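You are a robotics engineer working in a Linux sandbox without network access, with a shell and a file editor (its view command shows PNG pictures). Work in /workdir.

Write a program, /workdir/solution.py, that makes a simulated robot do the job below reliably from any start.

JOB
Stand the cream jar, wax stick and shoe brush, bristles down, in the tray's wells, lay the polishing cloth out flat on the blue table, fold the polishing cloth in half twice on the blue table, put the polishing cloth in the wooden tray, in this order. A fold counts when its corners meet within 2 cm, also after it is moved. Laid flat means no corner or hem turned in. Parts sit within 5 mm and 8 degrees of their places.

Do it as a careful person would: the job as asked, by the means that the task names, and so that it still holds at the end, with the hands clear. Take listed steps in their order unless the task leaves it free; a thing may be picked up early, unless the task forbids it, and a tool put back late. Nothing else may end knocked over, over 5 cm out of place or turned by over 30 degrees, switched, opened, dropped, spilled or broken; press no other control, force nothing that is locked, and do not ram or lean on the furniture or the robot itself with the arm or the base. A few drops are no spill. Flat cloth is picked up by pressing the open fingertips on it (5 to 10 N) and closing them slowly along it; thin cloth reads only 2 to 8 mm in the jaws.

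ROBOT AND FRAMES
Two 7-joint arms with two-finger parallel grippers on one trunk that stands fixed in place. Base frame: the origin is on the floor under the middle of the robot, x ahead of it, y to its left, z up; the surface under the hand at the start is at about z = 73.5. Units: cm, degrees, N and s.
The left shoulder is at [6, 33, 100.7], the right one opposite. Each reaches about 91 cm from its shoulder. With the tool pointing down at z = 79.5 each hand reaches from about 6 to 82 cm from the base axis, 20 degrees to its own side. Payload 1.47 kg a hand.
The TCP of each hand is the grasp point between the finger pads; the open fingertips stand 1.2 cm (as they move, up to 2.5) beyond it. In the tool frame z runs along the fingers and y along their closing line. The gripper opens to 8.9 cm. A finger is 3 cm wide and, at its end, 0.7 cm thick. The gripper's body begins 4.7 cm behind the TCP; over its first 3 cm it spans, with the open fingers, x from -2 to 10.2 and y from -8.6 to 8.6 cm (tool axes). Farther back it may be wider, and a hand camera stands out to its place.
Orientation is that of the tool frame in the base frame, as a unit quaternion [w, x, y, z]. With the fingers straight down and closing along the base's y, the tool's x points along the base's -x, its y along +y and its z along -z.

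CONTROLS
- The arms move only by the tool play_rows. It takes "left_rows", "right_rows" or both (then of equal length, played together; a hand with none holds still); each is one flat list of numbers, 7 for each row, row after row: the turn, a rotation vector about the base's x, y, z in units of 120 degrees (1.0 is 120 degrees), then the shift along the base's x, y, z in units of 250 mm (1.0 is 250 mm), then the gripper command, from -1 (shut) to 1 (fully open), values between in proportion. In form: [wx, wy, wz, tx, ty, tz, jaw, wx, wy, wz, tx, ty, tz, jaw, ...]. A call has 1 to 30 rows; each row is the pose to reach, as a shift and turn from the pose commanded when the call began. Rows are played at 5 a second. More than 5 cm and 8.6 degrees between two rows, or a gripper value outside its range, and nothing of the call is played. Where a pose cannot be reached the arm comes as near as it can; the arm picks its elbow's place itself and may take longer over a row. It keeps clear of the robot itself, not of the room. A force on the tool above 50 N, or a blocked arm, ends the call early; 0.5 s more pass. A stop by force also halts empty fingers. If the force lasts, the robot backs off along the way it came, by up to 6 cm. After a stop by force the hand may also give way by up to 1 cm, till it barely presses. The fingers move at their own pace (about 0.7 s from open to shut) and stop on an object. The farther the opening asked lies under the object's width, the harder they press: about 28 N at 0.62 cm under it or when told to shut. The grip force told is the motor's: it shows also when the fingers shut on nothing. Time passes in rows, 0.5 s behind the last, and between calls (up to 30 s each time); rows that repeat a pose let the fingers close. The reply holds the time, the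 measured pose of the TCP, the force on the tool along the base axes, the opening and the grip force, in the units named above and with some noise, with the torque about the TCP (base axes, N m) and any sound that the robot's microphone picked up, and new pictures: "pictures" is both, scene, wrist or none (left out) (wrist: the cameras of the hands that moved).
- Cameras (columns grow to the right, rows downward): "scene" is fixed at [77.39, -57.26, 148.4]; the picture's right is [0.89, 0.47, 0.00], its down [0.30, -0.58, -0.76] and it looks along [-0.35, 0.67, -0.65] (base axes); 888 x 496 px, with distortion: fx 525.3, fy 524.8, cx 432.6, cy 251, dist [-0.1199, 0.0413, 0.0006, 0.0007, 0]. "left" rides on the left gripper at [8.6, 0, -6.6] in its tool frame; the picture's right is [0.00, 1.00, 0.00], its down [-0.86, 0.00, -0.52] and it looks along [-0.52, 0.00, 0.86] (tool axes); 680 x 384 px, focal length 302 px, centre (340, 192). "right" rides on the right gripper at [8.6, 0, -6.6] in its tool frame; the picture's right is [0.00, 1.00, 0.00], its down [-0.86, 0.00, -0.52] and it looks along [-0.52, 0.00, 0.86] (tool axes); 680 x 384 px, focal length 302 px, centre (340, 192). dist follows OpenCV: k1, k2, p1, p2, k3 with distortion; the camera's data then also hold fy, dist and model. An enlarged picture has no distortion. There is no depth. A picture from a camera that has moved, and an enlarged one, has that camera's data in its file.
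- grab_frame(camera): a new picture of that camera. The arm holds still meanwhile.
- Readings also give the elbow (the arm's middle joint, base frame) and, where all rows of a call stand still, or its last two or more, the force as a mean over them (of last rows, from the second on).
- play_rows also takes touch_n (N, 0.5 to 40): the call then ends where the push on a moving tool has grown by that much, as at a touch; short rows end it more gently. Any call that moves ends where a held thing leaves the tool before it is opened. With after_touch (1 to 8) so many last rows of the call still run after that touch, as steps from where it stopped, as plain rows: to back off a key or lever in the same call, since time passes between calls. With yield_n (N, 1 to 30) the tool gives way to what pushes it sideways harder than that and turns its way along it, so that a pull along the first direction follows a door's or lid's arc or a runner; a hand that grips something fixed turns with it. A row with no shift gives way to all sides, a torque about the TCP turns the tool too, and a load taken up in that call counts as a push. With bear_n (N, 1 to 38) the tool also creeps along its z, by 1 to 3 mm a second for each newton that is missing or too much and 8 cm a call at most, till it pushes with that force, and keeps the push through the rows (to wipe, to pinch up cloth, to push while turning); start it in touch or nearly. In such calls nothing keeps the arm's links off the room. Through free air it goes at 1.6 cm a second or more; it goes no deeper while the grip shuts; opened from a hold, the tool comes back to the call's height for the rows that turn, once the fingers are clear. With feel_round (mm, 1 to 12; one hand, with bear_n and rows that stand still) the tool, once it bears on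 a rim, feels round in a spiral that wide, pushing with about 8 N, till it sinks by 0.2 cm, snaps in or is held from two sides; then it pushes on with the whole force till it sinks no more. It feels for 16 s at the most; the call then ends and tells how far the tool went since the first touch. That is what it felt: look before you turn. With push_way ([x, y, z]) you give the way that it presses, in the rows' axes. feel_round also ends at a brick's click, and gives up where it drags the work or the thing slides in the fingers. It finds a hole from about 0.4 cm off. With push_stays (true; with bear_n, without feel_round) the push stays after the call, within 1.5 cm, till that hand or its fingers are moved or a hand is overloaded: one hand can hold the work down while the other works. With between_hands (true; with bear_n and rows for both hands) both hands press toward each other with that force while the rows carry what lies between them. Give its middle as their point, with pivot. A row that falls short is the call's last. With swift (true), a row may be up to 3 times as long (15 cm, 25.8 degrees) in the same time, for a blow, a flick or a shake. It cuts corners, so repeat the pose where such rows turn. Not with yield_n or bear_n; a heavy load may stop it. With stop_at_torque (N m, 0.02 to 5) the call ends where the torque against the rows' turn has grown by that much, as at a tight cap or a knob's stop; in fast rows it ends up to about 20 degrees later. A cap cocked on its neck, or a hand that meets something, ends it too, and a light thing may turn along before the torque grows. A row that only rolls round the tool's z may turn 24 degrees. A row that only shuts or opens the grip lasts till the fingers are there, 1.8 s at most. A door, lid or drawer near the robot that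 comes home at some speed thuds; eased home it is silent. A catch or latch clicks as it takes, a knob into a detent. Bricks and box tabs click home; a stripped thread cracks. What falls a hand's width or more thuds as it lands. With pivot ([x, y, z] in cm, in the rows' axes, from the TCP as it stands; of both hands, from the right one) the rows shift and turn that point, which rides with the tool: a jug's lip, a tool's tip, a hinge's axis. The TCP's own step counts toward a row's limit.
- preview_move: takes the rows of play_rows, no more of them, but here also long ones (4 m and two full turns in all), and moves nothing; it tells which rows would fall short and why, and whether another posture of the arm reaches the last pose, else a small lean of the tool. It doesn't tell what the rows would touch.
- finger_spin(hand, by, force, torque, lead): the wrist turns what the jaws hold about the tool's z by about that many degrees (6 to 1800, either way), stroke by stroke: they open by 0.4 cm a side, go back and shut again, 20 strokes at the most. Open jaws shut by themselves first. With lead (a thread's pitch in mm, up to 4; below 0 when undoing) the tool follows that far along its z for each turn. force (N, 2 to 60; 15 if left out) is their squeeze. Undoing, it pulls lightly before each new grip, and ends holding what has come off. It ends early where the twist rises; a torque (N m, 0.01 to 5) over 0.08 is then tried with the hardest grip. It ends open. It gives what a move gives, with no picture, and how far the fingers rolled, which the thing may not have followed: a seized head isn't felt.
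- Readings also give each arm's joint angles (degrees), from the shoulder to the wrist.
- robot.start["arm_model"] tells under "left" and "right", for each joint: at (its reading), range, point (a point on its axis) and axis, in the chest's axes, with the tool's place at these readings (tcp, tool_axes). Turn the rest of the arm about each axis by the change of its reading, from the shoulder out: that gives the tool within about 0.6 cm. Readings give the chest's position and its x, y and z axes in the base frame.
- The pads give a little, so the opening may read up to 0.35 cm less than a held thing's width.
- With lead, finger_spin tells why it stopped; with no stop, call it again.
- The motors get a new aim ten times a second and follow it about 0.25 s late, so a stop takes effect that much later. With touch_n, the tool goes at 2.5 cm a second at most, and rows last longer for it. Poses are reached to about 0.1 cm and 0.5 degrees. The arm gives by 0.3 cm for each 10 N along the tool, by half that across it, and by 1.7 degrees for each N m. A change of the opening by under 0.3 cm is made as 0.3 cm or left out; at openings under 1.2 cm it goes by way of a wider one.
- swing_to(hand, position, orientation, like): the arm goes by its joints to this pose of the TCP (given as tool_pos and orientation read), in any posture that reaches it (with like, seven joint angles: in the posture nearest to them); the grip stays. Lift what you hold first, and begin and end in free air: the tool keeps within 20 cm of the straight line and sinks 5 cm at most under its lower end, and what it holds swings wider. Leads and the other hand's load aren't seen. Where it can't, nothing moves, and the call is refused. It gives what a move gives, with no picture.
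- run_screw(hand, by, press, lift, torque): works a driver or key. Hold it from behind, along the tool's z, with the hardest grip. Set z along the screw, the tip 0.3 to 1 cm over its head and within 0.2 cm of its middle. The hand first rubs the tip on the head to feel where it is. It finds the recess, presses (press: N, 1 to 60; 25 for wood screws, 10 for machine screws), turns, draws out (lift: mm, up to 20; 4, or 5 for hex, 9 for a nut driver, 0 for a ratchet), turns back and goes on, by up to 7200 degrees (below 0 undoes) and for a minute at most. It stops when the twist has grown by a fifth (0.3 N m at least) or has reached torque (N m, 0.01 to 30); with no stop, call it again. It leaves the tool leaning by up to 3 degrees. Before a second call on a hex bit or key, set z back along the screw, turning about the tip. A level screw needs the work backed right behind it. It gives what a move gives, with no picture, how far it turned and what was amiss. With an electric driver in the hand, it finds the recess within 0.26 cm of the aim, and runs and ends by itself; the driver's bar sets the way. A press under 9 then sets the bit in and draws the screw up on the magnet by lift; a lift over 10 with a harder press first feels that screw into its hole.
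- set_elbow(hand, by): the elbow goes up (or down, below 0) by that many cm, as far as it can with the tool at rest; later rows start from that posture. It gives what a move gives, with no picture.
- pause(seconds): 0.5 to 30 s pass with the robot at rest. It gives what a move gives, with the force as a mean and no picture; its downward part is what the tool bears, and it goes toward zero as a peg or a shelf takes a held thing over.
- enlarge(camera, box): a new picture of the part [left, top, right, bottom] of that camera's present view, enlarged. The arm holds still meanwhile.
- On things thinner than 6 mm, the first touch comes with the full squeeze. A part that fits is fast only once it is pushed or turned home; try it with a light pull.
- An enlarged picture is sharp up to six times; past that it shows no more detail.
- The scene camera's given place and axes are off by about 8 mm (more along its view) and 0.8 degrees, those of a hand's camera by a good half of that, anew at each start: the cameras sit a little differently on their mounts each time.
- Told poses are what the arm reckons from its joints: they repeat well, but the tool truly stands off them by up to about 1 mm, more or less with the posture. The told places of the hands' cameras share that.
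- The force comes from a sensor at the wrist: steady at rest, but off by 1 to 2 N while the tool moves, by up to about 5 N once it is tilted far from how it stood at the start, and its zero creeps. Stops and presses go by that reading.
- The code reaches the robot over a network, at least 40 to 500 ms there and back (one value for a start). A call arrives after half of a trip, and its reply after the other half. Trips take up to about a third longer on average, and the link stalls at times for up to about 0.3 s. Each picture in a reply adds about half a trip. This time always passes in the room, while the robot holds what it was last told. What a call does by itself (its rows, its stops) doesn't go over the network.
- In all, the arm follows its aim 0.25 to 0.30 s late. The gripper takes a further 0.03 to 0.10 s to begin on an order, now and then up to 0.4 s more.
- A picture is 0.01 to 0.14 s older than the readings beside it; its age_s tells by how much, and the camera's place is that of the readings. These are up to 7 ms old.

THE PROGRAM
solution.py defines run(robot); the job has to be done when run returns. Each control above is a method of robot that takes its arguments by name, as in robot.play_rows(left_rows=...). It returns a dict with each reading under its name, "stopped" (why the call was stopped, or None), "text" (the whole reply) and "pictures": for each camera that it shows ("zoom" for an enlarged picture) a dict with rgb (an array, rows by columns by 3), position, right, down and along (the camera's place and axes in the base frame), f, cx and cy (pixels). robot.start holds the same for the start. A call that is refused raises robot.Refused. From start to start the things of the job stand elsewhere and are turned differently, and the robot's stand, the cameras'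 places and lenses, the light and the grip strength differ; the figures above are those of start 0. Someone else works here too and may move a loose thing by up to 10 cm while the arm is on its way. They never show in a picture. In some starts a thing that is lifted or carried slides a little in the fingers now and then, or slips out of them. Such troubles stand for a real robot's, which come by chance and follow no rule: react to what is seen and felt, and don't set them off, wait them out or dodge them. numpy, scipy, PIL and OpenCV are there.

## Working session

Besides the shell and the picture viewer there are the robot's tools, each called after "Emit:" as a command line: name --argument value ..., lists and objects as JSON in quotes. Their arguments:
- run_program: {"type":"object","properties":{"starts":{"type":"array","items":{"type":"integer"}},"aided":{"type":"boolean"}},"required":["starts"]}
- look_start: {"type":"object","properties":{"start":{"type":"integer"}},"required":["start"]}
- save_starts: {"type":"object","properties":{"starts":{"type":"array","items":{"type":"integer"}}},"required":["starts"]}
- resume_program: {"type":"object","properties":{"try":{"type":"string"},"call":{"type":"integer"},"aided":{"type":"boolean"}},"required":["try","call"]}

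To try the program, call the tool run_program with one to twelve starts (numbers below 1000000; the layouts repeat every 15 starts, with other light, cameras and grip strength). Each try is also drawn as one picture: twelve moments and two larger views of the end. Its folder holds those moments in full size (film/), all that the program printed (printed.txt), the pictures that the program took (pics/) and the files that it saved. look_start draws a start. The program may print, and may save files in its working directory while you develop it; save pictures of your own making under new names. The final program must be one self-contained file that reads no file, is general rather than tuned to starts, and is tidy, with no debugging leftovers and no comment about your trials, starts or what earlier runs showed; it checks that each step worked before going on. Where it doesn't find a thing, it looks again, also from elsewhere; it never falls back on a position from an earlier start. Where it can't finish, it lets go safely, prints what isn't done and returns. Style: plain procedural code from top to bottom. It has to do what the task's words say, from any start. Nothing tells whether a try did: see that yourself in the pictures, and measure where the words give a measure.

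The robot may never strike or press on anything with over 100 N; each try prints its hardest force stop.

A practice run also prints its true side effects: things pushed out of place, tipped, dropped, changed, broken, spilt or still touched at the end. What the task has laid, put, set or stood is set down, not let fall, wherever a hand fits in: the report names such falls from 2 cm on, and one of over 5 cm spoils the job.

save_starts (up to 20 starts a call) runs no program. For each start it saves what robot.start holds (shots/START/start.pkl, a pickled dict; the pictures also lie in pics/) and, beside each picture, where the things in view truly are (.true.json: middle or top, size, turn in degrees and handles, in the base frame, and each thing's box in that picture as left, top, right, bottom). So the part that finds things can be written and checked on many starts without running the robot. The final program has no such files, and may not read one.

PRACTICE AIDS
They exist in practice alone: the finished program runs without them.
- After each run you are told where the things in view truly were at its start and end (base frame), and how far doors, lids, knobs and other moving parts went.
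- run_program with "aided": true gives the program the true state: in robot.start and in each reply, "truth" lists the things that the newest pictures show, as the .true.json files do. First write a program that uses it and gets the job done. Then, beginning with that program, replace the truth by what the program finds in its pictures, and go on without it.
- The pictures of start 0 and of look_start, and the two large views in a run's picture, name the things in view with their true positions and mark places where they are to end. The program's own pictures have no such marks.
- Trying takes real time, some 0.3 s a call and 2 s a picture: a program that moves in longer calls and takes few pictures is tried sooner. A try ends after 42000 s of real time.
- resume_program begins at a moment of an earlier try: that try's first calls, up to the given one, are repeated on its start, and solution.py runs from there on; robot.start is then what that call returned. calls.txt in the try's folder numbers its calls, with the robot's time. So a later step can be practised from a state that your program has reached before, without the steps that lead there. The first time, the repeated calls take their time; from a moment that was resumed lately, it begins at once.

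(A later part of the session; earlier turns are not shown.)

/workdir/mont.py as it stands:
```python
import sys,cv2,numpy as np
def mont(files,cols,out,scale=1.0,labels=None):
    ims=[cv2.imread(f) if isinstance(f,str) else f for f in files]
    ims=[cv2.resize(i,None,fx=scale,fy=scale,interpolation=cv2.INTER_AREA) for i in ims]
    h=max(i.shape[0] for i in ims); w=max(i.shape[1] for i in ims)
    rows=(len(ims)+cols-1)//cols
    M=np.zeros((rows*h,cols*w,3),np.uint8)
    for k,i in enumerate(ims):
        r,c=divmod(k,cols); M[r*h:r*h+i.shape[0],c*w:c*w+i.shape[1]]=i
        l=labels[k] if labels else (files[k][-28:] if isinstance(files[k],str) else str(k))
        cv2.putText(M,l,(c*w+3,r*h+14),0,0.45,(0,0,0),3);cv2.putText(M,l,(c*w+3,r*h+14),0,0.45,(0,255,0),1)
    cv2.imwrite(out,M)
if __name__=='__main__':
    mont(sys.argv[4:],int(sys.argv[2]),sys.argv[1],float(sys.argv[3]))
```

```bash
cd /workdir && cat src/d_cloth.py src/e_spread.py
```

```text
# ---------------------------------------------------------------- seeing the cloth

def tray_mask(picture):
    corners = rectangle((0, 0), np.array(TRAY_SIZE) + 1.0)
    return hull_mask(picture, np.vstack([on_tray(corners, 0.0), on_tray(corners, 6.5)]))


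def cloth_outline(pictures, height=0.2):
    """The outline of the cloth on the table, anticlockwise, with a point every 0.2 cm; or None."""
    grid = map_points(S["table"][0] - 4, S["table"][1] + 4, 0.1, height)
    inside, seen = True, False
    for picture in pictures:
        pixels = project(picture, grid)
        shown = sample(picture["clear"], pixels) > 0.99
        plain = over_table(grid, -1.5) & (sample(tray_mask(picture), pixels) < 0.01)
        yellow = sample(colours(picture)["cloth"], pixels) + over_bay(grid, -0.8) * sample(picture["glaring"], pixels)
        cloth = np.where(plain, sample(picture["not blue"], pixels), yellow)
        inside = inside & (~shown | (cloth > 0.5))
        seen = seen | shown
    mask = cv2.morphologyEx((inside & seen).astype(np.uint8), cv2.MORPH_OPEN, np.ones((3, 3), np.uint8))
    mask = cv2.morphologyEx(mask, cv2.MORPH_CLOSE, cv2.getStructuringElement(cv2.MORPH_ELLIPSE, (13, 13)))
    contours = cv2.findContours(mask, cv2.RETR_EXTERNAL, cv2.CHAIN_APPROX_NONE)[0]
    contour = max(contours, key=cv2.contourArea, default=None)
    if contour is None or cv2.contourArea(contour) < 3000:
        return None
    points = ndimage.gaussian_filter1d(grid[contour[:, 0, 1], contour[:, 0, 0], :2], 1.5, axis=0, mode="wrap")
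    points = points if area(points) > 0 else points[::-1]
    run = np.append(0, np.cumsum(length(np.roll(points, -1, 0) - points)))
    return np.stack([np.interp(np.arange(0, run[-1], 0.2), run[:-1], own, period=run[-1]) for own in points.T], 1)


def cross(a, b):
    return a[..., 0] * b[..., 1] - a[..., 1] * b[..., 0]


def area(polygon):
    return cross(polygon, np.roll(polygon, -1, 0)).sum() / 2


def straight_run(points):
    """How far these outline points go on nearly straight, in cm."""
    for count in range(10, min(len(points), 170), 3):
        aside = cross(points[3:count] - points[3], unit(points[count] - points[3]))
        if np.abs(aside).max() > 0.15 + 0.008 * count:
            break
    return 0.2 * count


def outline_corners(line):
    """The outline's jutting points, each with its tip, the ways of its two legs and how like a corner it is."""
    before, after = unit(np.roll(line, 10, 0) - line), unit(np.roll(line, -10, 0) - line)
    bend = 180 - np.degrees(np.arctan2(cross(after, before), (after * before).sum(1))) % 360
    corners = []
    for index in np.flatnonzero((bend == ndimage.maximum_filter1d(bend, 17, mode="wrap")) & (bend > 30)):
        ahead = np.roll(line, -index, 0)
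        sides = ahead, np.roll(ahead[::-1], 1, 0)
        legs = [unit(side[12:18].mean(0) - side[3:9].mean(0)) for side in sides]
        angle = np.degrees(np.arctan2(cross(*legs), legs[0] @ legs[1])) % 360
        starts = [side[3:9].mean(0) for side in sides]
        tip = starts[0] + legs[0] * cross(starts[1] - starts[0], legs[1]) / max(cross(*legs), 0.2)
        runs = [straight_run(side) for side in sides]
        likeness = (np.exp(-((angle - 88) / 22) ** 2) * np.exp(-(length(tip - line[index]) / 0.7) ** 2)
                    * np.prod(np.clip(np.array(runs) / 8, 0, 1) ** 0.5))
        corners.append({"index": index, "tip": tip if length(tip - line[index]) < 1 else line[index], "legs": legs,
                        "angle": angle, "runs": runs, "likeness": likeness})
    return corners


def box_of(line):
    """The corners of the least rectangle round an outline, anticlockwise."""
    corners = cv2.boxPoints(cv2.minAreaRect(line.astype(np.float32))).astype(float)
    return corners if area(corners) > 0 else corners[::-1]


def square_of(line):
    """The four points where the sides of a squarish outline would meet."""
    tips = []
    for corner in box_of(line):
        ahead = np.roll(line, -np.argmin(length(line - corner)), 0)
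        (a, u), (b, v) = [(side[12:27].mean(0), unit(side[35:50].mean(0) - side[12:27].mean(0)))
                          for side in (ahead, ahead[::-1])]
        tips.append(a + u * cross(b - a, v) / max(cross(u, v), 0.2))
    return np.array(tips)


def is_flat(line, slack):
    """Whether this is the outline of the whole cloth with nothing turned in, give or take the slack."""
    if area(line) < (CLOTH_SIZE - 1.1 - slack / 2) ** 2:
        return False
    tips = square_of(line)
    sides, apart = length(tips - np.roll(tips, 1, 0)), cdist(outline(tips, 0.2)[0], line)
    note('flat?', slack, area(line), sides, apart.min(0).max(), apart.min(1).max(), cdist(tips, line).min(1))  #DBG
    return sides.min() > CLOTH_SIZE - 1.8 - slack and max(apart.min(0).max(), apart.min(1).max()) < 0.85 + slack


def stuck_corner(line):
    """The place where the cloth, otherwise flat, has the very tip of a corner tucked in; or None."""
    gaps = cdist(square_of(line), line) if is_flat(line, 1.0) else np.zeros((1, 1))
    worst = gaps[gaps.min(1).argmax()]
    return line[worst.argmin()] if worst.min() > 0.75 else None


# ---------------------------------------------------------------- handling the cloth

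EMPTY, ONE_LAYER, TWO_LAYERS, FOUR_LAYERS, WEDGED = 0.1, 0.17, 0.225, 0.37, 0.8


def look_at_cloth(middle=None):
    """Pictures from both hands, looking down on the free part of the table."""
    middle = np.array([57.0, lane()] if middle is None else middle)
    views = {hand: reaching(hand, *view_pose(middle + [-5.0, SIDE[hand] * 13.0], 40.0)) for hand in HANDS}
    move({hand: [raised(hand, 12.0), views[hand]] for hand in HANDS}, step=4.8,
         widths=dict.fromkeys(HANDS, FULL_OPEN), settle=2)
    for hand in HANDS:
        unwind(hand)
    pictures = [take_picture(hand) for hand in HANDS]
    note('LOOK', cloth_truth()); S['pictures'] = pictures  #DBG
    return pictures


def see_cloth(middle=None):
    """The cloth's outline on the table or in the tray, or None."""
    pictures = look_at_cloth(middle)
    line = cloth_outline(pictures)
    if line is None or over_tray(line, 2.0).any():
        pictures = look_at_cloth(S["tray"][:2] + [5.0, -3.0]) if line is None or over_bay(line.mean(0), 4.0) else pictures
        refresh_tray(pictures)
        line = cloth_outline(pictures, 1.0 if line is None or over_bay(line.mean(0)) else 0.2)
    return line
def cloth_truth():  #DBG
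    t = tr('polishing cloth')  #DBG
    return (t['own_corners'], t['lies_open'], t['top_z']) if t else None  #DBG
def snap(tag):  #DBG
    S['truth'] = S['robot'].grab_frame(camera='scene').get('truth', []); note('snap', tag, cloth_truth(), *[(tcp(h), opening(h)) for h in HANDS])  #DBG
def dump(tag, **k):  #DBG
    pickle.dump({'S': {k: v for k, v in S.items() if k not in ('robot', 'now', 'pictures')}, **{a: [{x: y for x, y in p.items() if x in ('hand', 'width', 'rgb', 'f', 'centre', 'told_place', 'told_axes')} for p in b] if a == 'pictures' else b for a, b in k.items()}}, open('d%03d_%s.pkl' % (S['calls'], tag), 'wb'))  #DBG


def has_moved(line, picture):
    """Whether this picture shows bare table where the cloth's rim should be."""
    rim = line + unit(np.roll(line, -5, 0) - np.roll(line, 5, 0))[:, ::-1] * [-0.8, 0.8]
    pixels = project(picture, np.c_[rim, np.full(len(rim), S["z"] + 0.2)])
    bare = sample(colours(picture)["blue"], pixels).sum() / max(sample(picture["clear"], pixels).sum(), 30)
    note('bare', bare)  #DBG
    return bare > 0.2


def pinch_pose(spot, heading, pitch=0.0, width=PINCH_WIDTH):
    """The pose at which the fingertips rest on the table at this spot."""
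    lean = pitch * way(heading)
    axes = tool_axes(heading, lean)
    return pose(at_height(spot, 0.0) - tip_length(width) * axes[:, 2] + 1.2 * np.sign(pitch) * axes[:, 0], heading, lean)


def pinch_options(line, corner):
    """For each hand the poses that pinch the cloth near an outline's corner, each with its cost."""
    cell, options = 0.1, {hand: [] for hand in HANDS}
    mask = cv2.fillPoly(np.zeros((200, 200), np.uint8), [np.int32(np.round((line - corner["tip"]) / cell)) + 100], 1)
    depth = cell * ndimage.distance_transform_edt(mask)
    offsets = np.mgrid[-6.4:6.5:0.2, -6.4:6.5:0.2].reshape(2, -1).T
    on_table = over_table(corner["tip"] + offsets, -2.5)
    for heading in angle_of(corner["legs"][0]) + np.arange(0, 360, 15):
        tips = rectangle((0, 0), (1.8, PINCH_WIDTH + 1.2)) @ about(UP, heading)[:2, :2].T
        fitting = offsets[on_table & (sample(depth, (offsets[:, None] + tips) / cell + 100).min(1) >= 0.6)]
        for hand in HANDS if len(fitting) else ():
            offset, own = fitting[np.argmin(length(fitting))], nearest_turn(heading, outward(hand, corner["tip"]))
            for pitch in sorted(range(-25, 26, 5), key=abs):
                hand_pose = pinch_pose(corner["tip"] + offset, own, pitch)
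                cost = strain(hand, hand_pose) + abs(pitch) / 8 + length(offset) / 2
                if cost < np.inf and clearance(hand_points(hand_pose), None) > 0.4:
                    options[hand].append((cost, hand_pose))
                    break
    return options


def rub(pushes, widths):
    """Open or shut the fingertips slowly, pressed down so far; a hand that slides keeps one of them at rest."""
    rows = {}
    for hand, push in pushes.items():
        start, slide, (_, y, z) = opening(hand), S["pinched"][hand][1], axes_now(hand).T
        rows[hand] = [[0, 0, 0, *(slide * (w - start) / 2 * y - (tip_length(w) - tip_length(start)) * z - push * UP) / 25,
                       jaw_command(w)] for w in [widths[0], *widths, widths[-1], widths[-1]]]
    S["width"].update(dict.fromkeys(pushes, widths[-1]))
    play(rows)


def hover_over(hand, grasp):
    return reaching(hand, *shifted(grasp, 7.0 * UP), spare=0.3)


def hover(grasps, line, width):
    """Bring the open hands over these grasps; tells whether the cloth is still where it was seen."""
    travel({hand: hover_over(hand, own) for hand, own in grasps.items()}, dict.fromkeys(grasps, width), height=10.0)
    return not has_moved(line, take_picture(next(iter(grasps))))


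def come_down(grasps):
    """Lower the hands to these grasps, each till its fingertips touch."""
    move({hand: [shifted(own, 1.4 * UP)] for hand, own in grasps.items()}, step=0.5, settle=0, touch_n=6.0)
    for hand, own in grasps.items():
        go(hand, shifted(own, -0.5 * UP), step=0.25, settle=0, touch_n=3.0)
    note('touched', *[(tcp(h) - grasps[h][0], force(h)[2]) for h in grasps])  #DBG


def pinch(grasps, push, slides):
    """Press the open fingertips on the cloth, close them and lift a little."""
    S["width"].update(dict.fromkeys(grasps, PINCH_WIDTH))
    come_down(grasps)
    S["pinched"].update({hand: (PINCH_WIDTH, slide) for hand, slide in zip(grasps, slides)})
    rub(dict.fromkeys(grasps, push), np.linspace(PINCH_WIDTH, 0.0, 8))
    note('closed', *[(opening(h), S['now'][h + '_grip_force'], force(h)[2]) for h in grasps])  #DBG
    move({hand: [shifted(pose_now(hand), 1.5 * UP)] for hand in grasps}, step=0.75, settle=2)
    note('lifted', *[(h, opening(h), S['now'][h + '_grip_force']) for h in grasps])  #DBG


def pinch_rim(grasps, line):
    """Pinch the cloth near its rim, with the inner fingers at rest; gives the hands that then hold it."""
    holding = []
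    for attempt in range(3):
        inward = {hand: unit(line.mean(0) - own[0][:2]) for hand, own in grasps.items() if hand not in holding}
        pinch({hand: shifted(grasps[hand], 0.5 * attempt * np.append(own, 0.0)) for hand, own in inward.items()},
              0.42, [np.clip(1.5 * own @ way(grasps[hand][1] + 90), -1, 1) for hand, own in inward.items()])
        holding = [hand for hand in grasps if opening(hand) >= ONE_LAYER]
        if len(holding) == len(grasps):
            break
        release([hand for hand in grasps if hand not in holding])
    return holding


def release(hands):
    """Set the pinched cloth down and rub the pinched ridge flat with the opening fingertips."""
    for hand in hands:
        touch_down(hand, tcp(hand)[2] - S["z"] - tip_length(0.0) + 0.2, push=2.5, step=0.25)
    rub(dict.fromkeys(hands, 0.12), [0.0, *np.linspace(1.0, min(S["pinched"][hands[0]][0] + 1.0, FULL_OPEN), 8)])
    move({hand: [raised(hand, 8.0)] for hand in hands}, step=2.0, settle=0)


def tip_pose(hand, xy, height, heading, lean=(0.0, 0.0)):
    """The pose with the shut fingertips at this place, leaning outward if need be."""
    tip = at_height(xy, height)
    _, _, lean = reaching(hand, tip - tip_length(0.0) * tool_axes(heading, lean)[:, 2], heading, lean, spare=0.8)
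    return pose(tip - tip_length(0.0) * tool_axes(heading, lean)[:, 2], heading, lean)


# ---------------------------------------------------------------- laying the cloth out
# A lay is a list of stations: how far the fingertips are beyond the table's near edge, how far each hand is
# to its own side of where it would be in the lane, and how high.

LAY_BY_ONE = [(12.0, -6.0, 39.0), (4.0, -11.0, 39.0), (6.0, -10.0, 34.0), (23.0, 2.0, 14.0), (37.0, 12.0, 1.5)]
LAY_OVER_EDGE = [(10.0, 0.0, 33.0), (-5.0, 0.0, 33.0), (-5.0, 0.0, 15.0), (6.0, 0.0, 9.0), (24.0, 0.0, 4.0),
                 (32.0, 0.0, 1.2)]
LAY_TOWARD = [(38.0, 0.0, 33.0), (42.0, 0.0, 31.0), (42.0, 0.0, 27.5), (27.0, 0.0, 18.5), (11.0, 0.0, 3.3),
              (5.5, 0.0, 1.2)]
HALF_OPEN = 470.0


def along_lane(stations, gap, headings):
    """The hands' paths through these stations, side by side at this gap."""
    return {hand: [tip_pose(hand, (S["table"][0][0] + x, lane() + SIDE[hand] * (gap / 2 + aside)), height, heading)
                   for x, aside, height in stations] for hand, heading in headings.items()}


def side_by_side(grasps):
    """The gap between these grasps, and their headings once the hands have turned to stand side by side."""
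    if len(grasps) == 1:
        return 0.0, {hand: float(np.clip(own[1], -60, 60)) for hand, own in grasps.items()}
    between = (grasps["left"][0] - grasps["right"][0])[:2]
    return length(between), {hand: own[1] + nearest_turn(90.0 - angle_of(between), 0.0) for hand, own in grasps.items()}


def lifted_off(grasps):
    """These grasps lifted, and a pair of them turned a little toward standing side by side."""
    middle = np.mean([own[0] for own in grasps.values()], 0)
    turn = 0.25 * (side_by_side(grasps)[1]["left"] - grasps["left"][1]) if len(grasps) == 2 else 0.0
    over = middle + [min(0.0, 60.0 - middle[0]) / 2, 0.0, 14.0]
    return {hand: reaching(hand, over + about(UP, turn) @ (position - middle), heading + turn, lean)
            for hand, (position, heading, lean) in grasps.items()}


def hang_and_lay(hands, stations):
    """Lift the pinched cloth till it hangs free, draw it taut and lay it out through these stations."""
    grasps = {hand: pose_now(hand) for hand in hands}
    gap, headings = side_by_side(grasps)
    stopped = (move({hand: [own] for hand, own in lifted_off(grasps).items()}, step=3.0, settle=0)
               or move(along_lane(stations[:1], gap, headings), step=3.0))
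    if len(hands) == 2 and not stopped:
        move(along_lane(stations[:1], 34.0, headings), step=0.25, settle=0, touch_n=2.0)
        gap = side_by_side({hand: pose_now(hand) for hand in hands})[0] - 0.5
        note('taut', gap, opening('left'), opening('right'))  #DBG
    if stopped or move(along_lane(stations, gap, headings), step=2.5):
        put_cloth_down(hands)
    else:
        release(hands)


def put_cloth_down(hands):
    """After a carry has failed, lay the cloth down with a hand that still holds it."""
    holding = [hand for hand in hands if opening(hand) > EMPTY]
    note('put down', hands, holding)  #DBG
    if len(hands) == 2 and holding:
        set_jaws({OTHER[holding[0]]: PINCH_WIDTH})
        park(OTHER[holding[0]])
        hang_and_lay(holding[:1], LAY_BY_ONE)
    elif holding:
        release(holding)


def pinch_places(line):
    """The outline's most promising corners, and the ends of the straight edges that run from the best of them."""
    places = sorted(outline_corners(line), key=lambda corner: -corner["likeness"] + corner["angle"] / 500)[:7]
    for corner, k in product(places[:3], (0, 1)):
        index = (corner["index"] + (1 - 2 * k) * int(corner["runs"][k] / 0.2 - 10)) % len(line)
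        if corner["runs"][k] > 15 and min(length(line[index] - place["tip"]) for place in places) > 3:
            places.append({"tip": line[index], "legs": [corner["legs"][k]] * 2, "runs": [0.0, 0.0],
                           "angle": 180.0, "likeness": 0.0})
    for place in places:
        place["trust"] = 0.3 if any(length(place["tip"] - spot) < 8 for spot in S["doubtful"]) else 1.0
        place["odds"] = place["trust"] * place["likeness"]
        place["worth"] = 5 * place["odds"] + place["trust"] * np.clip((150 - place["angle"]) / 40, 0, 1.5)
        place["options"] = pinch_options(line, place)
    return places


def runs_to(corner, place):
    """Whether the outline runs straight from this corner to this place."""
    between = place["tip"] - corner["tip"]
    return any(leg @ unit(between) > 0.93 and run > 0.8 * length(between) - 1
               for leg, run in zip(corner["legs"], corner["runs"]))


def pinch_choices(line, crosswise, flip):
    """Ways to pinch and lay the cloth, or only those that flip it over, by how much they promise to open it.

    A pair of places that lies along the lane, so that the cloth gets turned, is worth so much more.
    """
    places = pinch_places(line)
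    choices = [(place["worth"] - cost - 7, {hand: own}, LAY_BY_ONE) for place, hand in product(places, HANDS)
               for cost, own in sorted(place["options"][hand], key=lambda option: option[0])[:1]]
    for a, b in product(places, places):
        between = a["tip"] - b["tip"]
        span, turn = length(between), nearest_turn(90.0 - angle_of(between), 0.0)
        beyond = cross(line.mean(0) - b["tip"], between) > 0
        if span < 13 or abs(turn) > 110 or max(a["trust"], b["trust"]) < 1 or flip and not beyond:
            continue
        side = 27.3 < span < 31.5 and max(a["angle"], b["angle"]) < 135 and (runs_to(a, b) or runs_to(b, a))
        stations = LAY_TOWARD if beyond and not flip and (side or area(line) > HALF_OPEN) else LAY_OVER_EDGE
        worth = (a["worth"] + b["worth"] + 6 * (a["odds"] * runs_to(a, b) + b["odds"] * runs_to(b, a)) * min(1.0, span / 27)
                 + 7 * side + (0.5 + 3 * side) * (not beyond) - max(0.0, span - 31) - abs(turn) / 90
                 + crosswise * abs(between[0]) / span)
        options = [sorted(((cost + (0.3 + 4 * side) * abs(way(own[1] + turn)[1]) + max(0.0, abs(own[1] + turn) - 100) / 5, own)
                           for cost, own in place["options"][hand]), key=lambda option: option[0])[:8]
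                   for hand, place in zip(HANDS, (a, b))]
        pairs = sorted(((worth - left_cost - right_cost, {"left": left, "right": right}, stations)
                        for (left_cost, left), (right_cost, right) in product(*options)), key=lambda pair: -pair[0])
        room = 2.5 + 5.0 * (between[0] / span) ** 2
        apart = (pair for pair in pairs if cdist(*map(hand_points, pair[1].values())).min() > room)
        choices += islice(apart, 2)
    note('choices', *[(round(float(c[0]), 1), [(o[0][:2].round(), round(o[1])) for o in c[1].values()], c[2][0][0]) for c in sorted(choices, key=lambda choice: -choice[0])[:1]])  #DBG
    return [choice[1:] for choice in sorted(choices, key=lambda choice: -choice[0])]


def can_lay(grasps, stations):
    """Whether the arms can reach these grasps and lay the cloth from them, with the idle one out of the way."""
    lifted, laying = lifted_off(grasps), along_lane(stations, *side_by_side(grasps))
    paths = {hand: [*approach(hand, hover_over(hand, own), 10.0), own, lifted[hand], *laying[hand]]
             for hand, own in grasps.items()}
    park(*[hand for hand in HANDS if hand not in grasps])
    return reachable({hand: [kept_clear(own, PINCH_WIDTH) for own in poses] for hand, poses in paths.items()})


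def lay_anew(line, crosswise, flip=False):
    """Pinch the cloth where it promises most and lay it out; tells whether it was turned meanwhile."""
    choice = next((own for own in pinch_choices(line, crosswise, flip)[:15] if can_lay(*own)), None)
    if choice is None:
        return False
    grasps, stations = choice
    dump('spread', pictures=S['pictures'], line=line, grasps=grasps, truth=cloth_truth())  #DBG
    if not hover(grasps, line, PINCH_WIDTH):
        return False
    holding = pinch_rim(grasps, line)
    note('LAY', stations[0], holding)  #DBG
    if len(holding) == 1:
        park(OTHER[holding[0]])
    if holding:
        hang_and_lay(holding, stations if len(holding) == 2 else LAY_BY_ONE)
    S["doubtful"] = [tcp(hand)[:2] for hand in holding or grasps]
    return len(holding) < 2 or abs(unit(grasps["left"][0] - grasps["right"][0])[0]) > 0.7


def wipe_corner(line, corner):
    """Hold the cloth down with one open hand and stroke this corner outward with the other."""
    out, width = unit(corner - line.mean(0)), 2.0
    for hand, turn in product(sorted(HANDS, key=lambda own: -SIDE[own] * out[1]), (0.0, 180.0)):
        heading = nearest_turn(angle_of(out) + 90.0, SIDE[hand] * 60.0, 180.0) - SIDE[hand] * turn
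        presses = {hand: pinch_pose(corner - 4.0 * out, heading, width=width),
                   OTHER[hand]: pinch_pose(corner - 19.0 * out, -SIDE[hand] * 60.0, width=width)}
        stroke = shifted(presses[hand], np.append(9.0 * out, 0.0))
        if clearance(hand_points(stroke), None) > 0.3 and reachable(
                {own: [*approach(own, hover_over(own, press), 10.0), press, stroke if own == hand else press]
                 for own, press in presses.items()}):
            break
    else:
        return
    if hover(presses, line, width):
        come_down(presses)
        set_jaws({OTHER[hand]: width}, wait=8, bear_n=24.0, push_stays=True)
        start = shifted(pose_now(hand), -0.4 * UP)
        go(hand, start, shifted(start, np.append(9.0 * out, 0.0)), step=0.3, touch_n=20.0)
        note('wiped', force(hand), force(OTHER[hand])); snap('w')  #DBG
        move({own: [raised(own, 8.0)] for own in HANDS}, step=1.0, widths=dict.fromkeys(HANDS, PINCH_WIDTH))
        S["doubtful"] = [corner]


def spread_cloth():
    """Hang and lay the cloth till it lies flat; gives its outline, or None."""
    S["doubtful"], unturned, nearly, wipes, wiped = [], 0, 0, 0, False
    for attempt in range(40):
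        line = see_cloth(None if attempt else (66.0, lane()))
        if line is None:
            continue
        stuck = stuck_corner(line) if wipes < 3 else None
        if stuck is not None and wiped:
            S["doubtful"], wiped = [stuck], False
            lay_anew(line, 0.0, flip=True)
        elif stuck is not None:
            dump('wipe', pictures=S['pictures'], line=line, truth=cloth_truth())  #DBG
            wipe_corner(line, stuck)
            wipes, wiped = wipes + 1, True
        elif is_flat(line, 0.15 * max(0, nearly + wipes - 2)):
            dump('flat', pictures=S['pictures'], line=line, truth=cloth_truth())  #DBG
            return line
        else:
            nearly += is_flat(line, 1.0)
            turned = lay_anew(line, 3.0 * unturned)
            unturned = 0 if turned or area(line) < HALF_OPEN else unturned + 1
    return None
```

```bash
cd /workdir && cat src/f_fold.py; cat build.py st.py; ls
```

```text
# ---------------------------------------------------------------- folding and stowing
# Both hands carry a crease or an end of the cloth, and lay it down with that part leading.
# Stations: how far the fingertips are short of the goal, how high, and their tilt.

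FIRST_FOLD = [(19.0, 17.0, 0.0), (17.0, 13.0, 8.0), (11.0, 8.0, 20.0), (3.0, 2.5, 32.0), (0.0, 1.2, 32.0)]
LIFT_END = [(0.5, 5.0, 0.0), (2.0, 12.5, 0.0), (-3.0, 12.5, 0.0)]
SECOND_FOLD = [(12.0, 12.5, 0.0), (8.0, 10.7, 12.0), (4.0, 7.3, 22.0), (1.1, 3.6, 22.0), (0.0, 1.4, 22.0)]
LIFT_SQUARE = [(-2.0, 6.0, 0.0), (-7.0, 13.0, 0.0), (-9.0, 21.0, 0.0)]
INTO_BAY = [(14.0, 21.0, 0.0), (14.0, 15.0, 0.0), (13.0, 12.5, 4.0), (8.0, 8.0, 11.0), (2.5, 3.6, 18.0),
            (0.0, 2.2, 18.0)]
HANDS_APART, SLIDE_WIDTH, EDGE_WIDTH, OVERHANG, BITE = 11.4, 8.0, 4.5, 1.35, 2.35
EDGE_TILTS = (32.0, 26.0, 19.0)


def midlines(corners):
    middles = (corners + np.roll(corners, 1, 0)) / 2
    return sorted([middles[[0, 2]], middles[[1, 3]]], key=lambda ends: length(ends[0] - ends[1]))


def near_and_far(line, forward=0.0):
    """The middles of the folded cloth's two ends that follow each other most nearly in this direction."""
    short, long = midlines(box_of(line))
    axes = [long] if length(long[0] - long[1]) > 0.75 * CLOTH_SIZE else [short, long]
    return max((ends[::k] for ends in axes for k in (1, -1)), key=lambda ends: unit(ends[1] - ends[0]) @ way(forward))


def is_folded(line, times):
    """Whether this is the outline of the cloth folded in half so many times, edge on edge."""
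    if line is None or not times:
        return line is not None and is_flat(line, 0.6)
    short, long = (length(a - b) for a, b in midlines(box_of(line)))
    note('folded?', times, short, long, area(line), dists()); zooms(line)  #DBG
    if times == 1:
        return 13.8 < short < 15.9 and 28.5 < long < 31.4 and area(line) > 395
    return 12.5 < short and long < 16.6 and area(line) > 165
def zooms(line):  #DBG
    if S.get('zoomed') == S['calls']: return  #DBG
    Z = []  #DBG
    for p in S['pictures']:  #DBG
        u = project(p, np.c_[line, np.full(len(line), S['z'] + 0.5)]); a, b = np.maximum(u.min(0) - 12, 0), np.minimum(u.max(0) + 12, [679, 383])  #DBG
        try: Z.append(S['robot'].enlarge(camera=p['hand'], box=[int(v) for v in (*a, *b)])['pictures']['zoom'])  #DBG
        except S['robot'].Refused: pass  #DBG
    S['zoomed'] = S['calls']; dump('see', pictures=S['pictures'], line=line, truth=cloth_truth(), zooms=[dict(z) for z in Z])  #DBG
def dists():  #DBG
    c = np.array(cloth_truth()[0]) if cloth_truth() else np.zeros((4, 3))  #DBG
    return 'DIST', [round(float(length(c[i] - c[j])), 1) for i, j in ((0, 1), (1, 2), (2, 3), (3, 0), (0, 2), (1, 3))]  #DBG


def laying_paths(stations, goal, forward, gap, headings):
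    """The hands' paths when they lay what they hold at the goal, the left hand lying across from the right one."""
    across = way(forward + 90.0) * np.sign(way(forward)[0])
    return {hand: [tip_pose(hand, goal - back * way(forward) + SIDE[hand] * gap / 2 * across, height,
                            headings[hand], -tilt * way(forward)) for back, height, tilt in stations]
            for hand in HANDS}


def facing(turn=0.0):
    """Headings at which the hands stand closest together, with their cameras outward."""
    return {hand: turn + SIDE[hand] * 90.0 for hand in HANDS}


def carry_cloth(paths, step):
    """Take the held cloth along these paths; tells whether both hands still hold it."""
    if move(paths, step=step, settle=2) or min(map(opening, HANDS)) < EMPTY:
        put_cloth_down(HANDS)
        return False
    snap('carried'); note(dists())  #DBG
    return True


def draw_off(forward):
    """Open the tilted fingers, draw them out from under the cloth and bring the hands up and apart."""
    set_jaws(dict.fromkeys(HANDS, 2.5), wait=1)
    paths = {hand: [reaching(hand, *shifted(pose_now(hand), np.append(3.5 * way(forward), 1.0)), spare=0.3)]
             for hand in HANDS}
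    move(paths, step=0.8, settle=0)
    for hand in HANDS:
        apart = np.append(5.0 * unit(tcp(hand) - tcp(OTHER[hand]))[:2], 0.0)
        clear = reaching(hand, *shifted(paths[hand][0], np.append(way(forward), 5.0)))
        paths[hand] = [clear, reaching(hand, clear[0] + apart + 4.0 * UP, clear[1])]
    move(paths, step=2.0, settle=0)


def first_fold(line):
    """Pinch the flat cloth at both ends of a midline, lift it till the halves hang together and lay them down."""
    forward, goal = 65.0, np.array([S["edge"] + 22.0, lane() + 6.0])
    corners = line[cdist(square_of(line), line).argmin(1)]
    creases = [(nearest_turn(forward + 90.0 - angle_of(a - b), 0.0), (a + b) / 2, length(a - b) - 4.0)
               for ends in midlines(corners) for a, b in (ends, ends[::-1])]
    for turn, middle, gap in sorted(creases, key=lambda crease: abs(crease[0])):
        heading = forward - 90.0
        spots = {hand: middle + SIDE[hand] * gap / 2 * way(forward + 90.0 - turn) for hand in HANDS}
        grasps = {hand: pinch_pose(spot, heading - turn) for hand, spot in spots.items()}
        laying = laying_paths(FIRST_FOLD, goal, forward, gap, dict.fromkeys(HANDS, heading))
        paths = {hand: [tip_pose(hand, spot, height, heading - turn) for height in (7.0, 17.0)] + laying[hand]
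                 for hand, spot in spots.items()}
        if reachable({hand: [*approach(hand, hover_over(hand, own), 10.0), own, *paths[hand]]
                      for hand, own in grasps.items()}):
            break
    else:
        return
    if not hover(grasps, line, PINCH_WIDTH):
        return
    pinch(grasps, 0.45, (0.0, 0.0))
    if not all(ONE_LAYER <= opening(hand) < WEDGED for hand in HANDS):
        release(HANDS)
    elif carry_cloth({hand: own[:3] for hand, own in paths.items()}, 2.0) \
            and carry_cloth({hand: own[3:] for hand, own in paths.items()}, 1.5):
        draw_off(forward)


def edge_place():
    """Where the cloth's near end is seen to jut over the table's edge: as far between the arms as the tray allows."""
    return np.array([S["edge"] - OVERHANG - 0.5, np.clip(-3.0, lane() - 11.8, lane() + 11.8)])


def slide_to_edge(line, forward, nudge=None):
    """Press the fingertips on the middle of the folded cloth, and turn and slide it to the table's near edge.

    With a nudge it goes just so far along x.  Tells whether the cloth was there to be slid.
    """
    near, far = near_and_far(line, forward)
    middle, goal, turn = (near + far) / 2, edge_place() + [length(far - near) / 2, 0.0], -angle_of(far - near)
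    goal[0] = goal[0] if nudge is None else middle[0] + nudge
    press = pinch_pose(middle, outward("right", middle) - turn / 2, width=SLIDE_WIDTH)
    park("left")
    if not hover({"right": press}, line, SLIDE_WIDTH):
        return False
    come_down({"right": press})
    height = tcp("right")[2] - S["z"] - 0.2
    roomy = [middle[0], np.clip(middle[1], lane() - 7.0, lane() + 7.0)] if abs(turn) > 10 else middle
    go("right", *[pose(at_height(spot, height), press[1] + share * turn)
                  for spot, share in ((middle, 0.0), (roomy, 0.1), (roomy, 0.9), (goal, 1.0))], step=0.5, settle=2)
    note('slid', force("right"), nudge, turn)  #DBG
    go("right", raised("right", 8.0), step=1.0, settle=0)
    return True


def look_at_end(line):
    """Bring the hands over the cloth's jutting end; gives the point of that end under each, or None."""
    near, far = near_and_far(line)
    note('at edge?', near, far, angle_of(far - near), S["edge"], lane())  #DBG
    if (np.abs(near - edge_place()) > [0.9, 1.5]).any() or abs(angle_of(far - near)) > 3.5:
        return None
    ys = {hand: near[1] + SIDE[hand] * HANDS_APART / 2 for hand in HANDS}
    travel({hand: edge_pose(hand, at_height((S["edge"] + 2.5, y), 5.0), 0.0, EDGE_WIDTH) for hand, y in ys.items()},
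           dict.fromkeys(HANDS, EDGE_WIDTH), height=10.0)
    pictures = {hand: take_picture(hand) for hand in HANDS}
    dump('end', pictures=list(pictures.values()), line=line, truth=cloth_truth())  #DBG
    if has_moved(line, pictures["left"]):
        return None
    return {hand: np.array([edge_near(pictures[hand], near[0] + 0.5, y + np.arange(-1.5, 1.5, 0.1)), y])
            for hand, y in ys.items()}


def bring_to_edge(line, times, forward=0.0):
    """Slide the folded cloth till its end juts rightly over the edge; gives its outline and that end, or None."""
    for attempt in range(6):
        ends = None if forward else look_at_end(line)
        nudge = ends and S["edge"] - OVERHANG - np.mean([end[0] for end in ends.values()])
        note('ends', ends, nudge)  #DBG
        if ends and abs(nudge) < 0.2 + 0.05 * attempt:
            return line, ends
        forward = 0.0 if slide_to_edge(line, forward, nudge) else forward
        line = see_cloth()
        if not is_folded(line, times):
            break
    return None


def edge_pose(hand, tip, tilt, width):
    """The pose with the inner fingertip resting on this point and, by the tilt, the outer one lower down."""
    turned = SIDE[hand] * 90.0, (tilt, 0.0)
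    return pose(tip - tool_axes(*turned) @ [0.0, SIDE[hand] * width / 2, tip_length(width)], *turned)


def roll_jaws(tips, stages):
    """Take each hand's jaws through its stages of tilt and opening, with the inner fingertip at rest."""
    rows = {}
    for hand, own in stages.items():
        steps = np.vstack([np.linspace(a, b, 6)[1:] for a, b in zip(own, own[1:])] + [own[-1]] * 2)
        rows[hand] = rows_to(hand, [edge_pose(hand, tips[hand], *step) for step in steps], steps[:, 1])
        S["width"][hand] = own[-1][1]
    play(rows)


def edge_tilt(hand, tip):
    """The steepest tilt that the arm manages over this point, so that its outer finger gets well under the cloth."""
    return next((tilt for tilt in EDGE_TILTS[:-1] if reachable({hand: [edge_pose(hand, tip, tilt + 2.0, EDGE_WIDTH)]})),
                EDGE_TILTS[-1])


def leaves_layer(hand, tip):
    """Whether the hand's camera shows cloth still jutting out beside the jaws that have lifted its end."""
    picture = take_picture(hand)
    beside = map_points(tip[:2] - 3.0, tip[:2] + [-0.5 - opening(hand) / 2, 3.0], 0.05, 0.0)
    yellow = sample(hues(picture)[1], project(picture, beside)) - S["cast"][hand][1]
    note('flap', hand, 0.05 ** 2 * np.sum(yellow > 0.4))  #DBG
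    return 0.05 ** 2 * np.sum(yellow > 0.4) > 0.7


def take_at_edge(ends, least, most):
    """Pin the cloth inside the table's edge and roll its jutting end up into the jaws.

    Tells whether the jaws and the cameras then show all layers held; else it lets go.
    """
    tips = {hand: at_height((max(x + BITE, S["edge"] + 0.7), y), 0.0) for hand, (x, y) in ends.items()}
    tilts = {hand: edge_tilt(hand, tip) for hand, tip in tips.items()}
    grasps = {hand: edge_pose(hand, tips[hand], tilts[hand], EDGE_WIDTH) for hand in HANDS}
    if not move({hand: [shifted(own, 4.0 * UP)] for hand, own in grasps.items()}, step=1.0, settle=0):
        come_down(grasps)
    note('arms', tilts, *[(S['now'][h + '_joint angles'], S['now'][h + '_elbow']) for h in HANDS])  #DBG
    if all(length(tcp(hand) - own[0]) < 1.4 for hand, own in grasps.items()):
        tips = {hand: at_height(tips[hand], tcp(hand)[2] - grasps[hand][0][2]) for hand in HANDS}
        roll_jaws(tips, {hand: [(tilts[hand], EDGE_WIDTH), (tilts[hand], tip[0] - ends[hand][0] - 0.25),
                                (0.0, tip[0] - S["edge"] + 0.3), (0.0, 0.0)] for hand, tip in tips.items()})
        note('closed', *[(opening(h), force(h), S['now'][h + '_grip_force']) for h in grasps])  #DBG
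        move({hand: [shifted(pose_now(hand), 1.5 * UP)] for hand in HANDS}, step=0.5, settle=2)
        note('lifted', *[(opening(h), force(h), S['now'][h + '_grip_force']) for h in grasps])  #DBG
        dump('bit', pictures=[take_picture(h) for h in HANDS], truth=cloth_truth(), tips=tips)  #DBG
        if all(least[hand] <= opening(hand) < most and not leaves_layer(hand, tips[hand]) for hand in HANDS):
            return True
        roll_jaws(tips, dict.fromkeys(HANDS, [(0.0, 0.0), (0.0, 0.0), (0.0, EDGE_WIDTH)]))
    move({hand: [pose(at_height(tcp(hand), 9.0), SIDE[hand] * 90.0)] for hand in HANDS}, step=1.0, settle=0)
    return False


def end_paths(stations, goal, forward=0.0):
    """The paths of the hands that hold an end of the folded cloth."""
    return laying_paths(stations, goal, forward, HANDS_APART, facing(nearest_turn(forward, 0.0, 180.0)))


def far_end():
    """The middle of the held strip's far end, as it lies on the table; or None."""
    pictures = [take_picture(hand) for hand in HANDS]
    line = cloth_outline(pictures, 0.3)
    dump('far', pictures=pictures, line=line, truth=cloth_truth())  #DBG
    if line is None or not 12.0 < line[:, 0].max() - tcp("left")[0] < 20.0:
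        return None
    short = line[:, 0].max() - line[:, 0]
    y = np.percentile(line[(short > 2.0) & (short < 6.0), 1], [25, 75]).mean()
    end = line[(short < 3.0) & (np.abs(line[:, 1] - y) < 6.0), 0]
    note('far end', np.median(end), y, cloth_truth())  #DBG
    return np.array([np.median(end), y]) if len(end) else None


def second_fold(line, ends):
    """Lift the strip's near end, see where its far end then lies and lay the one on the other."""
    near, far = near_and_far(line)
    held = sum(ends.values()) / 2 + [BITE, 0.0]
    if not (take_at_edge(ends, {"left": ONE_LAYER, "right": TWO_LAYERS}, FOUR_LAYERS)
            and carry_cloth(end_paths(LIFT_END, held), 1.5)):
        return
    end = far_end()
    end = held + [19.0, 0.0] if end is None else end
    lying = angle_of(end - held)
    goal, forward = end - BITE * way(lying), lying + angle_of(far - near)
    if carry_cloth(end_paths(SECOND_FOLD, goal, forward), 1.2):
        set_jaws(dict.fromkeys(HANDS, 2.5), wait=1)
        for station, gap, step in (((-4.0, 1.1, 0.0), 0.0, 0.6), ((-4.0, 7.0, 0.0), 0.0, 2.0), ((0.0, 12.0, 0.0), 10.0, 3.0)):
            move(laying_paths([station], goal, forward, HANDS_APART + gap, facing(forward)), step=step, settle=0)


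def into_bay(stations):
    return end_paths(stations, on_tray(BAY_MIDDLE + [-4.8, 0.0])[:2], S["tray"][2] + 180.0)


def stow(ends):
    """Take the folded cloth by its open end, see where the tray is and lay the cloth in its bay."""
    if not (take_at_edge(ends, {"left": FOUR_LAYERS, "right": 0.3}, WEDGED)
            and carry_cloth(end_paths(LIFT_SQUARE, sum(ends.values()) / 2 + [BITE, 0.0]), 2.0)
            and carry_cloth(into_bay(INTO_BAY[:1]), 2.0)):
        return
    pictures = [take_picture(hand) for hand in HANDS]
    dump('hang', pictures=pictures)  #DBG
    for picture in pictures:
        picture["clear"] &= ~ndimage.binary_dilation(colours(picture)["cloth"], iterations=6)
    refresh_tray(pictures)
    if carry_cloth(into_bay(INTO_BAY), 1.5):
        set_jaws(dict.fromkeys(HANDS, 2.5), wait=1)
        move(into_bay([(-0.5, 1.9, 0.0)]), step=0.6, widths=dict.fromkeys(HANDS, EDGE_WIDTH))
        move(into_bay([(-0.5, 8.0, 0.0)]), step=1.0, settle=0)
import sys,glob,re
parts=sorted(glob.glob('src/[a-y]_*.py'))
mode=sys.argv[1] if len(sys.argv)>1 else 'dbg'
txt=''.join(open(p).read() for p in parts)
open('sol_lib.py','w').write(txt)
if mode=='final':
    txt=''.join(l for l in txt.splitlines(True) if not l.rstrip().endswith('#DBG'))
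    txt=re.sub(r'\n{4,}','\n\n\n',txt)
elif mode!='dbg': txt+='\n\n'+open(mode).read()
open('solution.py','w').write(txt)
compile(txt,'solution.py','exec')
import sys,re,glob
for run in sorted(glob.glob('runs/%s_start*'%sys.argv[1]),key=lambda r:int(r.split('start')[1])):
    out=[];last=None
    for l in open(run+'/log.txt'):
        n=re.search(r'#(\d+)',l); n=n[1] if n else ''
        l=re.sub(r'array|np.float64|[()]','',l); b=l.split('] ',1)[1].strip() if '] ' in l else ''
        if b.startswith('LAY'): out.append('%s%d'%({'12.0':'o','10.0':'e','38.0':'t'}.get(b.split()[1].strip(','),'?'),b.count("'")//2))
        elif b.startswith('ROUND'): out.append('\n   R#'+n)
        elif b.startswith('DONE'): out.append('DONE')
        elif b.startswith('THICK'): out.append('T'+b.split()[1])
        elif b.startswith('wiped'): out.append('W')
        elif b.startswith('put down'): out.append('PUT')
        elif b.startswith('slid'): out.append('s')
        elif b.startswith('lifted') and "'" not in b: out.append('g'+'/'.join(re.findall(r'(\d\.\d+), \[',b)))
        elif b.startswith('folded?'):
            w=b.split(); d=eval(b.split('DIST')[1][2:]); s=sorted(d)
            t='[%s]'%('/'.join(map(str,s[:2])) if s[2]>12 else s[-1])
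            if last!=t: out.append(t)
            last=t
    print(run.split('start')[1],' '.join(out))
bite.py
build.py
cu.py
dev.py
ed.py
exp.py
gap.py
ih.sh
jut.py
land.py
lg.sh
mont.py
old
pics
ply.py
ply2.py
pm.py
runs
seg.sh
shots
sol_lib.py
solution.py
src
st.py
start0
t_arm.py
t_b8.py
t_br.py
t_cal.py
t_cal2.py
t_cal3.py
t_cal4.py
t_ch.py
t_cl.py
t_col.py
t_d.py
t_e.py
t_edge.py
t_f.py
t_g.py
t_h.py
t_i.py
t_it.py
t_it2.py
t_j.py
t_jar.py
t_k.py
t_l.py
t_lb.py
t_lb2.py
t_lb3.py
t_m.py
t_ov.py
t_p.py
t_plan.py
t_r.py
t_s.py
t_x.py
tmp
v.py
v10.py
v11.py
v2.py
v3.py
v4.py
v5.py
v6.py
v7.py
v8.py
v9.py
x1.py
x_head.py
xl3.py
xl4.py
xl5.py
xl6.py
xl7.py
xlib.py
xlib2.py
```

```bash
cd /workdir && ls runs | tail -30 && cat t_ov.py && grep -h "plan " runs/080_start*/log.txt | cut -c1-170 | sed 's/np.float64//g' | head -60; cat lg.sh seg.sh
```

```text
069_start4
069_start5
069_start6
069_start7
069_start9
070_start0
070_start11
070_start7
071_start18
072_start18
073_start18
074_start18
075_start18
076_start18
077_start18
078_start18
079_start18
080_start30
080_start31
080_start32
080_start33
080_start34
080_start35
080_start36
080_start37
080_start41
080_start42
080_start43
080_start44
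081_start33
import sol_lib as L, dev, time, numpy as np, cv2, pickle, json
from sol_lib import *
from mont import mont
L.note=lambda *a:print('  ',*a)
def state(run):
    S.update(pickle.load(open(f'runs/{run}/state.pkl','rb')))
def pic(run,name,w):
    return prepare(dev.load(f'runs/{run}/pics/{name}.png'),'left' if 'left' in name else 'right',w)
def crop(p,P,pts,span=9,size=500):
    u=project(p,P);sc=size/(span*p['f']/length(p['told_place']-P))
    im=cv2.warpAffine(p['rgb'][:,:,::-1],np.array([[sc,0,size/2-sc*u[0]],[0,sc,size/2-sc*u[1]]]),(size,size),flags=cv2.INTER_CUBIC)
    im=(255*(im/255.)**0.65).astype('u1')
    for v in project(p,pts): cv2.circle(im,tuple(np.round((v-u)*sc+size/2).astype(int)),1,(0,255,0),-1)
    return im
if __name__=='__main__':
  ims=[]
  for run,name,w,n,xy,yaw,z in [('007_start0','044_left',4.3,'cream jar',(70.6,8.4),0,0),('007_start0','104_left',3.4,'shoe brush',(71.1,24.0),90,0),('007_start0','038_left',6.8,'wax stick',(76.1,22.1),0,0),('007_start0','111_left',3.4,'wax stick',(76.1,22.1),0,0),('007_start0','040_left',6.8,'shoe brush',(71.0,24.0),90,0),('007_start0','100_left',5.8,'shoe brush',(71.0,24.0),90,0)]:
    state(run);p=pic(run,name,w);f=(np.array([*xy,73.5+z]),about(UP,yaw))
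    ims.append(crop(p,middle_of(n,f),silhouette(p,placed(THINGS[n]['hull'],f))[0],span=11 if 'brush' in n else 8))
  mont(ims,3,'tmp/a.png')
[47/39 #21] plan cream jar ((0.308641975308642), ('left', ((0.0), 10, 0), 6.800000000000001, np.True_))
[81/82 #40] plan wax stick ((0.6996381980063648), ('left', ((0.0), 10, 0), 4.6, np.True_))
[116/122 #59] plan shoe brush ((0.0), ('left', ((89.91546861416582), 0, 0), 5.8, np.True_))
[49/42 #25] plan cream jar ((0.4251464232524955), ('left', ((-60.0), 10, 0), 6.800000000000001, np.True_))
[65/60 #33] plan cream jar ((0.0), ('left', ((0.0), 0, 0), 6.800000000000001, np.True_))
[98/102 #52] plan wax stick ((0.308641975308642), ('left', ((15.0), 10, 0), 4.6, np.True_))
[136/171 #71] plan shoe brush ((9.10588608959203), ('left', ((-146.3131015621605), -20, -4), 4.8, np.True_))
[51/40 #21] plan cream jar ((0.0), ('left', ((0.0), 0, 0), 6.800000000000001, np.True_))
[89/85 #40] plan wax stick ((0.0), ('left', ((0.0), 0, 0), 4.6, np.True_))
[125/129 #59] plan shoe brush ((0.0), ('left', ((-32.43075091982075), 0, 0), 5.8, np.True_))
[151/163 #73] plan shoe brush ((0.0), ('left', ((-34.21794391221539), 0, 0), 5.8, np.True_))
[49/42 #22] plan cream jar ((5.3125), ('right', ((30.0), 0, 0), 6.800000000000001, np.True_))
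[92/131 #43] plan cream jar ((0.0), ('left', ((0.0), 0, 0), 6.800000000000001, np.True_))
[131/177 #62] plan wax stick ((0.0), ('left', ((0.0), 0, 0), 4.6, np.True_))
[164/218 #81] plan shoe brush ((1.3185876253865398), ('left', ((-39.86411414332855), 20, 0), 5.8, np.True_))
[56/42 #22] plan cream jar ((0.0), ('left', ((0.0), 0, 0), 6.800000000000001, np.True_))
[89/83 #41] plan wax stick ((0.0), ('left', ((0.0), 0, 0), 4.6, np.True_))
[124/130 #60] plan shoe brush ((0.308641975308642), ('left', ((50.312502893963824), 10, 0), 5.8, np.True_))
[55/41 #22] plan cream jar ((0.0), ('left', ((0.0), 0, 0), 6.800000000000001, np.True_))
[96/91 #41] plan wax stick ((0.308641975308642), ('left', ((0.0), 10, 0), 4.6, np.True_))
[136/138 #60] plan shoe brush ((0.08348967896949944), ('left', ((-21.643920462003166), 0, 0), 5.8, np.True_))
[50/41 #21] plan cream jar ((1.1543068380948003), ('left', ((-60.0), 10, 0), 6.800000000000001, np.True_))
[85/109 #40] plan wax stick ((12.808641975308642), ('right', ((30.0), 10, 0), 4.6, np.True_))
[45/35 #21] plan cream jar ((0.308641975308642), ('left', ((0.0), 10, 0), 6.800000000000001, np.True_))
[78/85 #40] plan wax stick ((0.0), ('left', ((0.0), 0, 0), 4.6, np.True_))
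[112/127 #59] plan shoe brush ((0.18515414187761792), ('left', ((-68.70534495626703), 0, 0), 5.8, np.True_))
[51/41 #21] plan cream jar ((0.0), ('left', ((0.0), 0, 0), 6.800000000000001, np.True_))
[87/84 #40] plan wax stick ((0.0), ('left', ((0.0), 0, 0), 4.6, np.True_))
[123/128 #59] plan shoe brush ((0.16347729483702267), ('left', ((22.080898625719573), 0, 0), 5.8, np.True_))
[48/43 #21] plan cream jar ((0.0), ('left', ((0.0), 0, 0), 6.800000000000001, np.True_))
[83/90 #40] plan wax stick ((0.0), ('left', ((-90.0), 0, 0), 4.6, np.True_))
[119/134 #59] plan shoe brush ((3.283268607539892), ('left', ((-31.653839315083417), 30, 0), 5.8, np.True_))
[49/38 #21] plan cream jar ((0.9565753733776776), ('left', ((-75.0), 10, 0), 6.800000000000001, np.True_))
[87/84 #40] plan wax stick ((0.0), ('left', ((0.0), 0, 0), 4.6, np.True_))
[125/131 #59] plan shoe brush ((0.43608020900304645), ('left', ((-43.61732433433792), 0, 0), 5.8, np.True_))
[54/42 #25] plan cream jar ((0.0), ('left', ((-90.0), 0, 0), 6.800000000000001, np.True_))
[90/86 #44] plan wax stick ((0.308641975308642), ('left', ((0.0), 10, 0), 4.6, np.True_))
[126/129 #63] plan shoe brush ((0.0), ('left', ((2.7331888339992907), 0, 0), 5.8, np.True_))
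[156/168 #77] plan shoe brush ((0.0), ('left', ((4.363223019673394), 0, 0), 5.8, np.True_))
[173/185 #82] plan shoe brush ((0.0), ('left', ((3.258096543007028), 0, 0), 5.8, np.True_))
#!/bin/bash
sed 's/array//g; s/np.float64//g; s/[()]//g; s/  */ /g; s/\[ /[/g; s/ ,/,/g' runs/$1/log.txt | cut -c1-${2:-260}
./lg.sh $1 ${4:-200} | awk -F'#' -v lo=$2 -v hi=$3 '{split($2,a,"]"); if (a[1]>=lo && a[1]<=hi) print}' | grep -v "hardest press" | sed 's/out of reach, approached as far as the arm can//; s/^\[[0-9/]* //'
```

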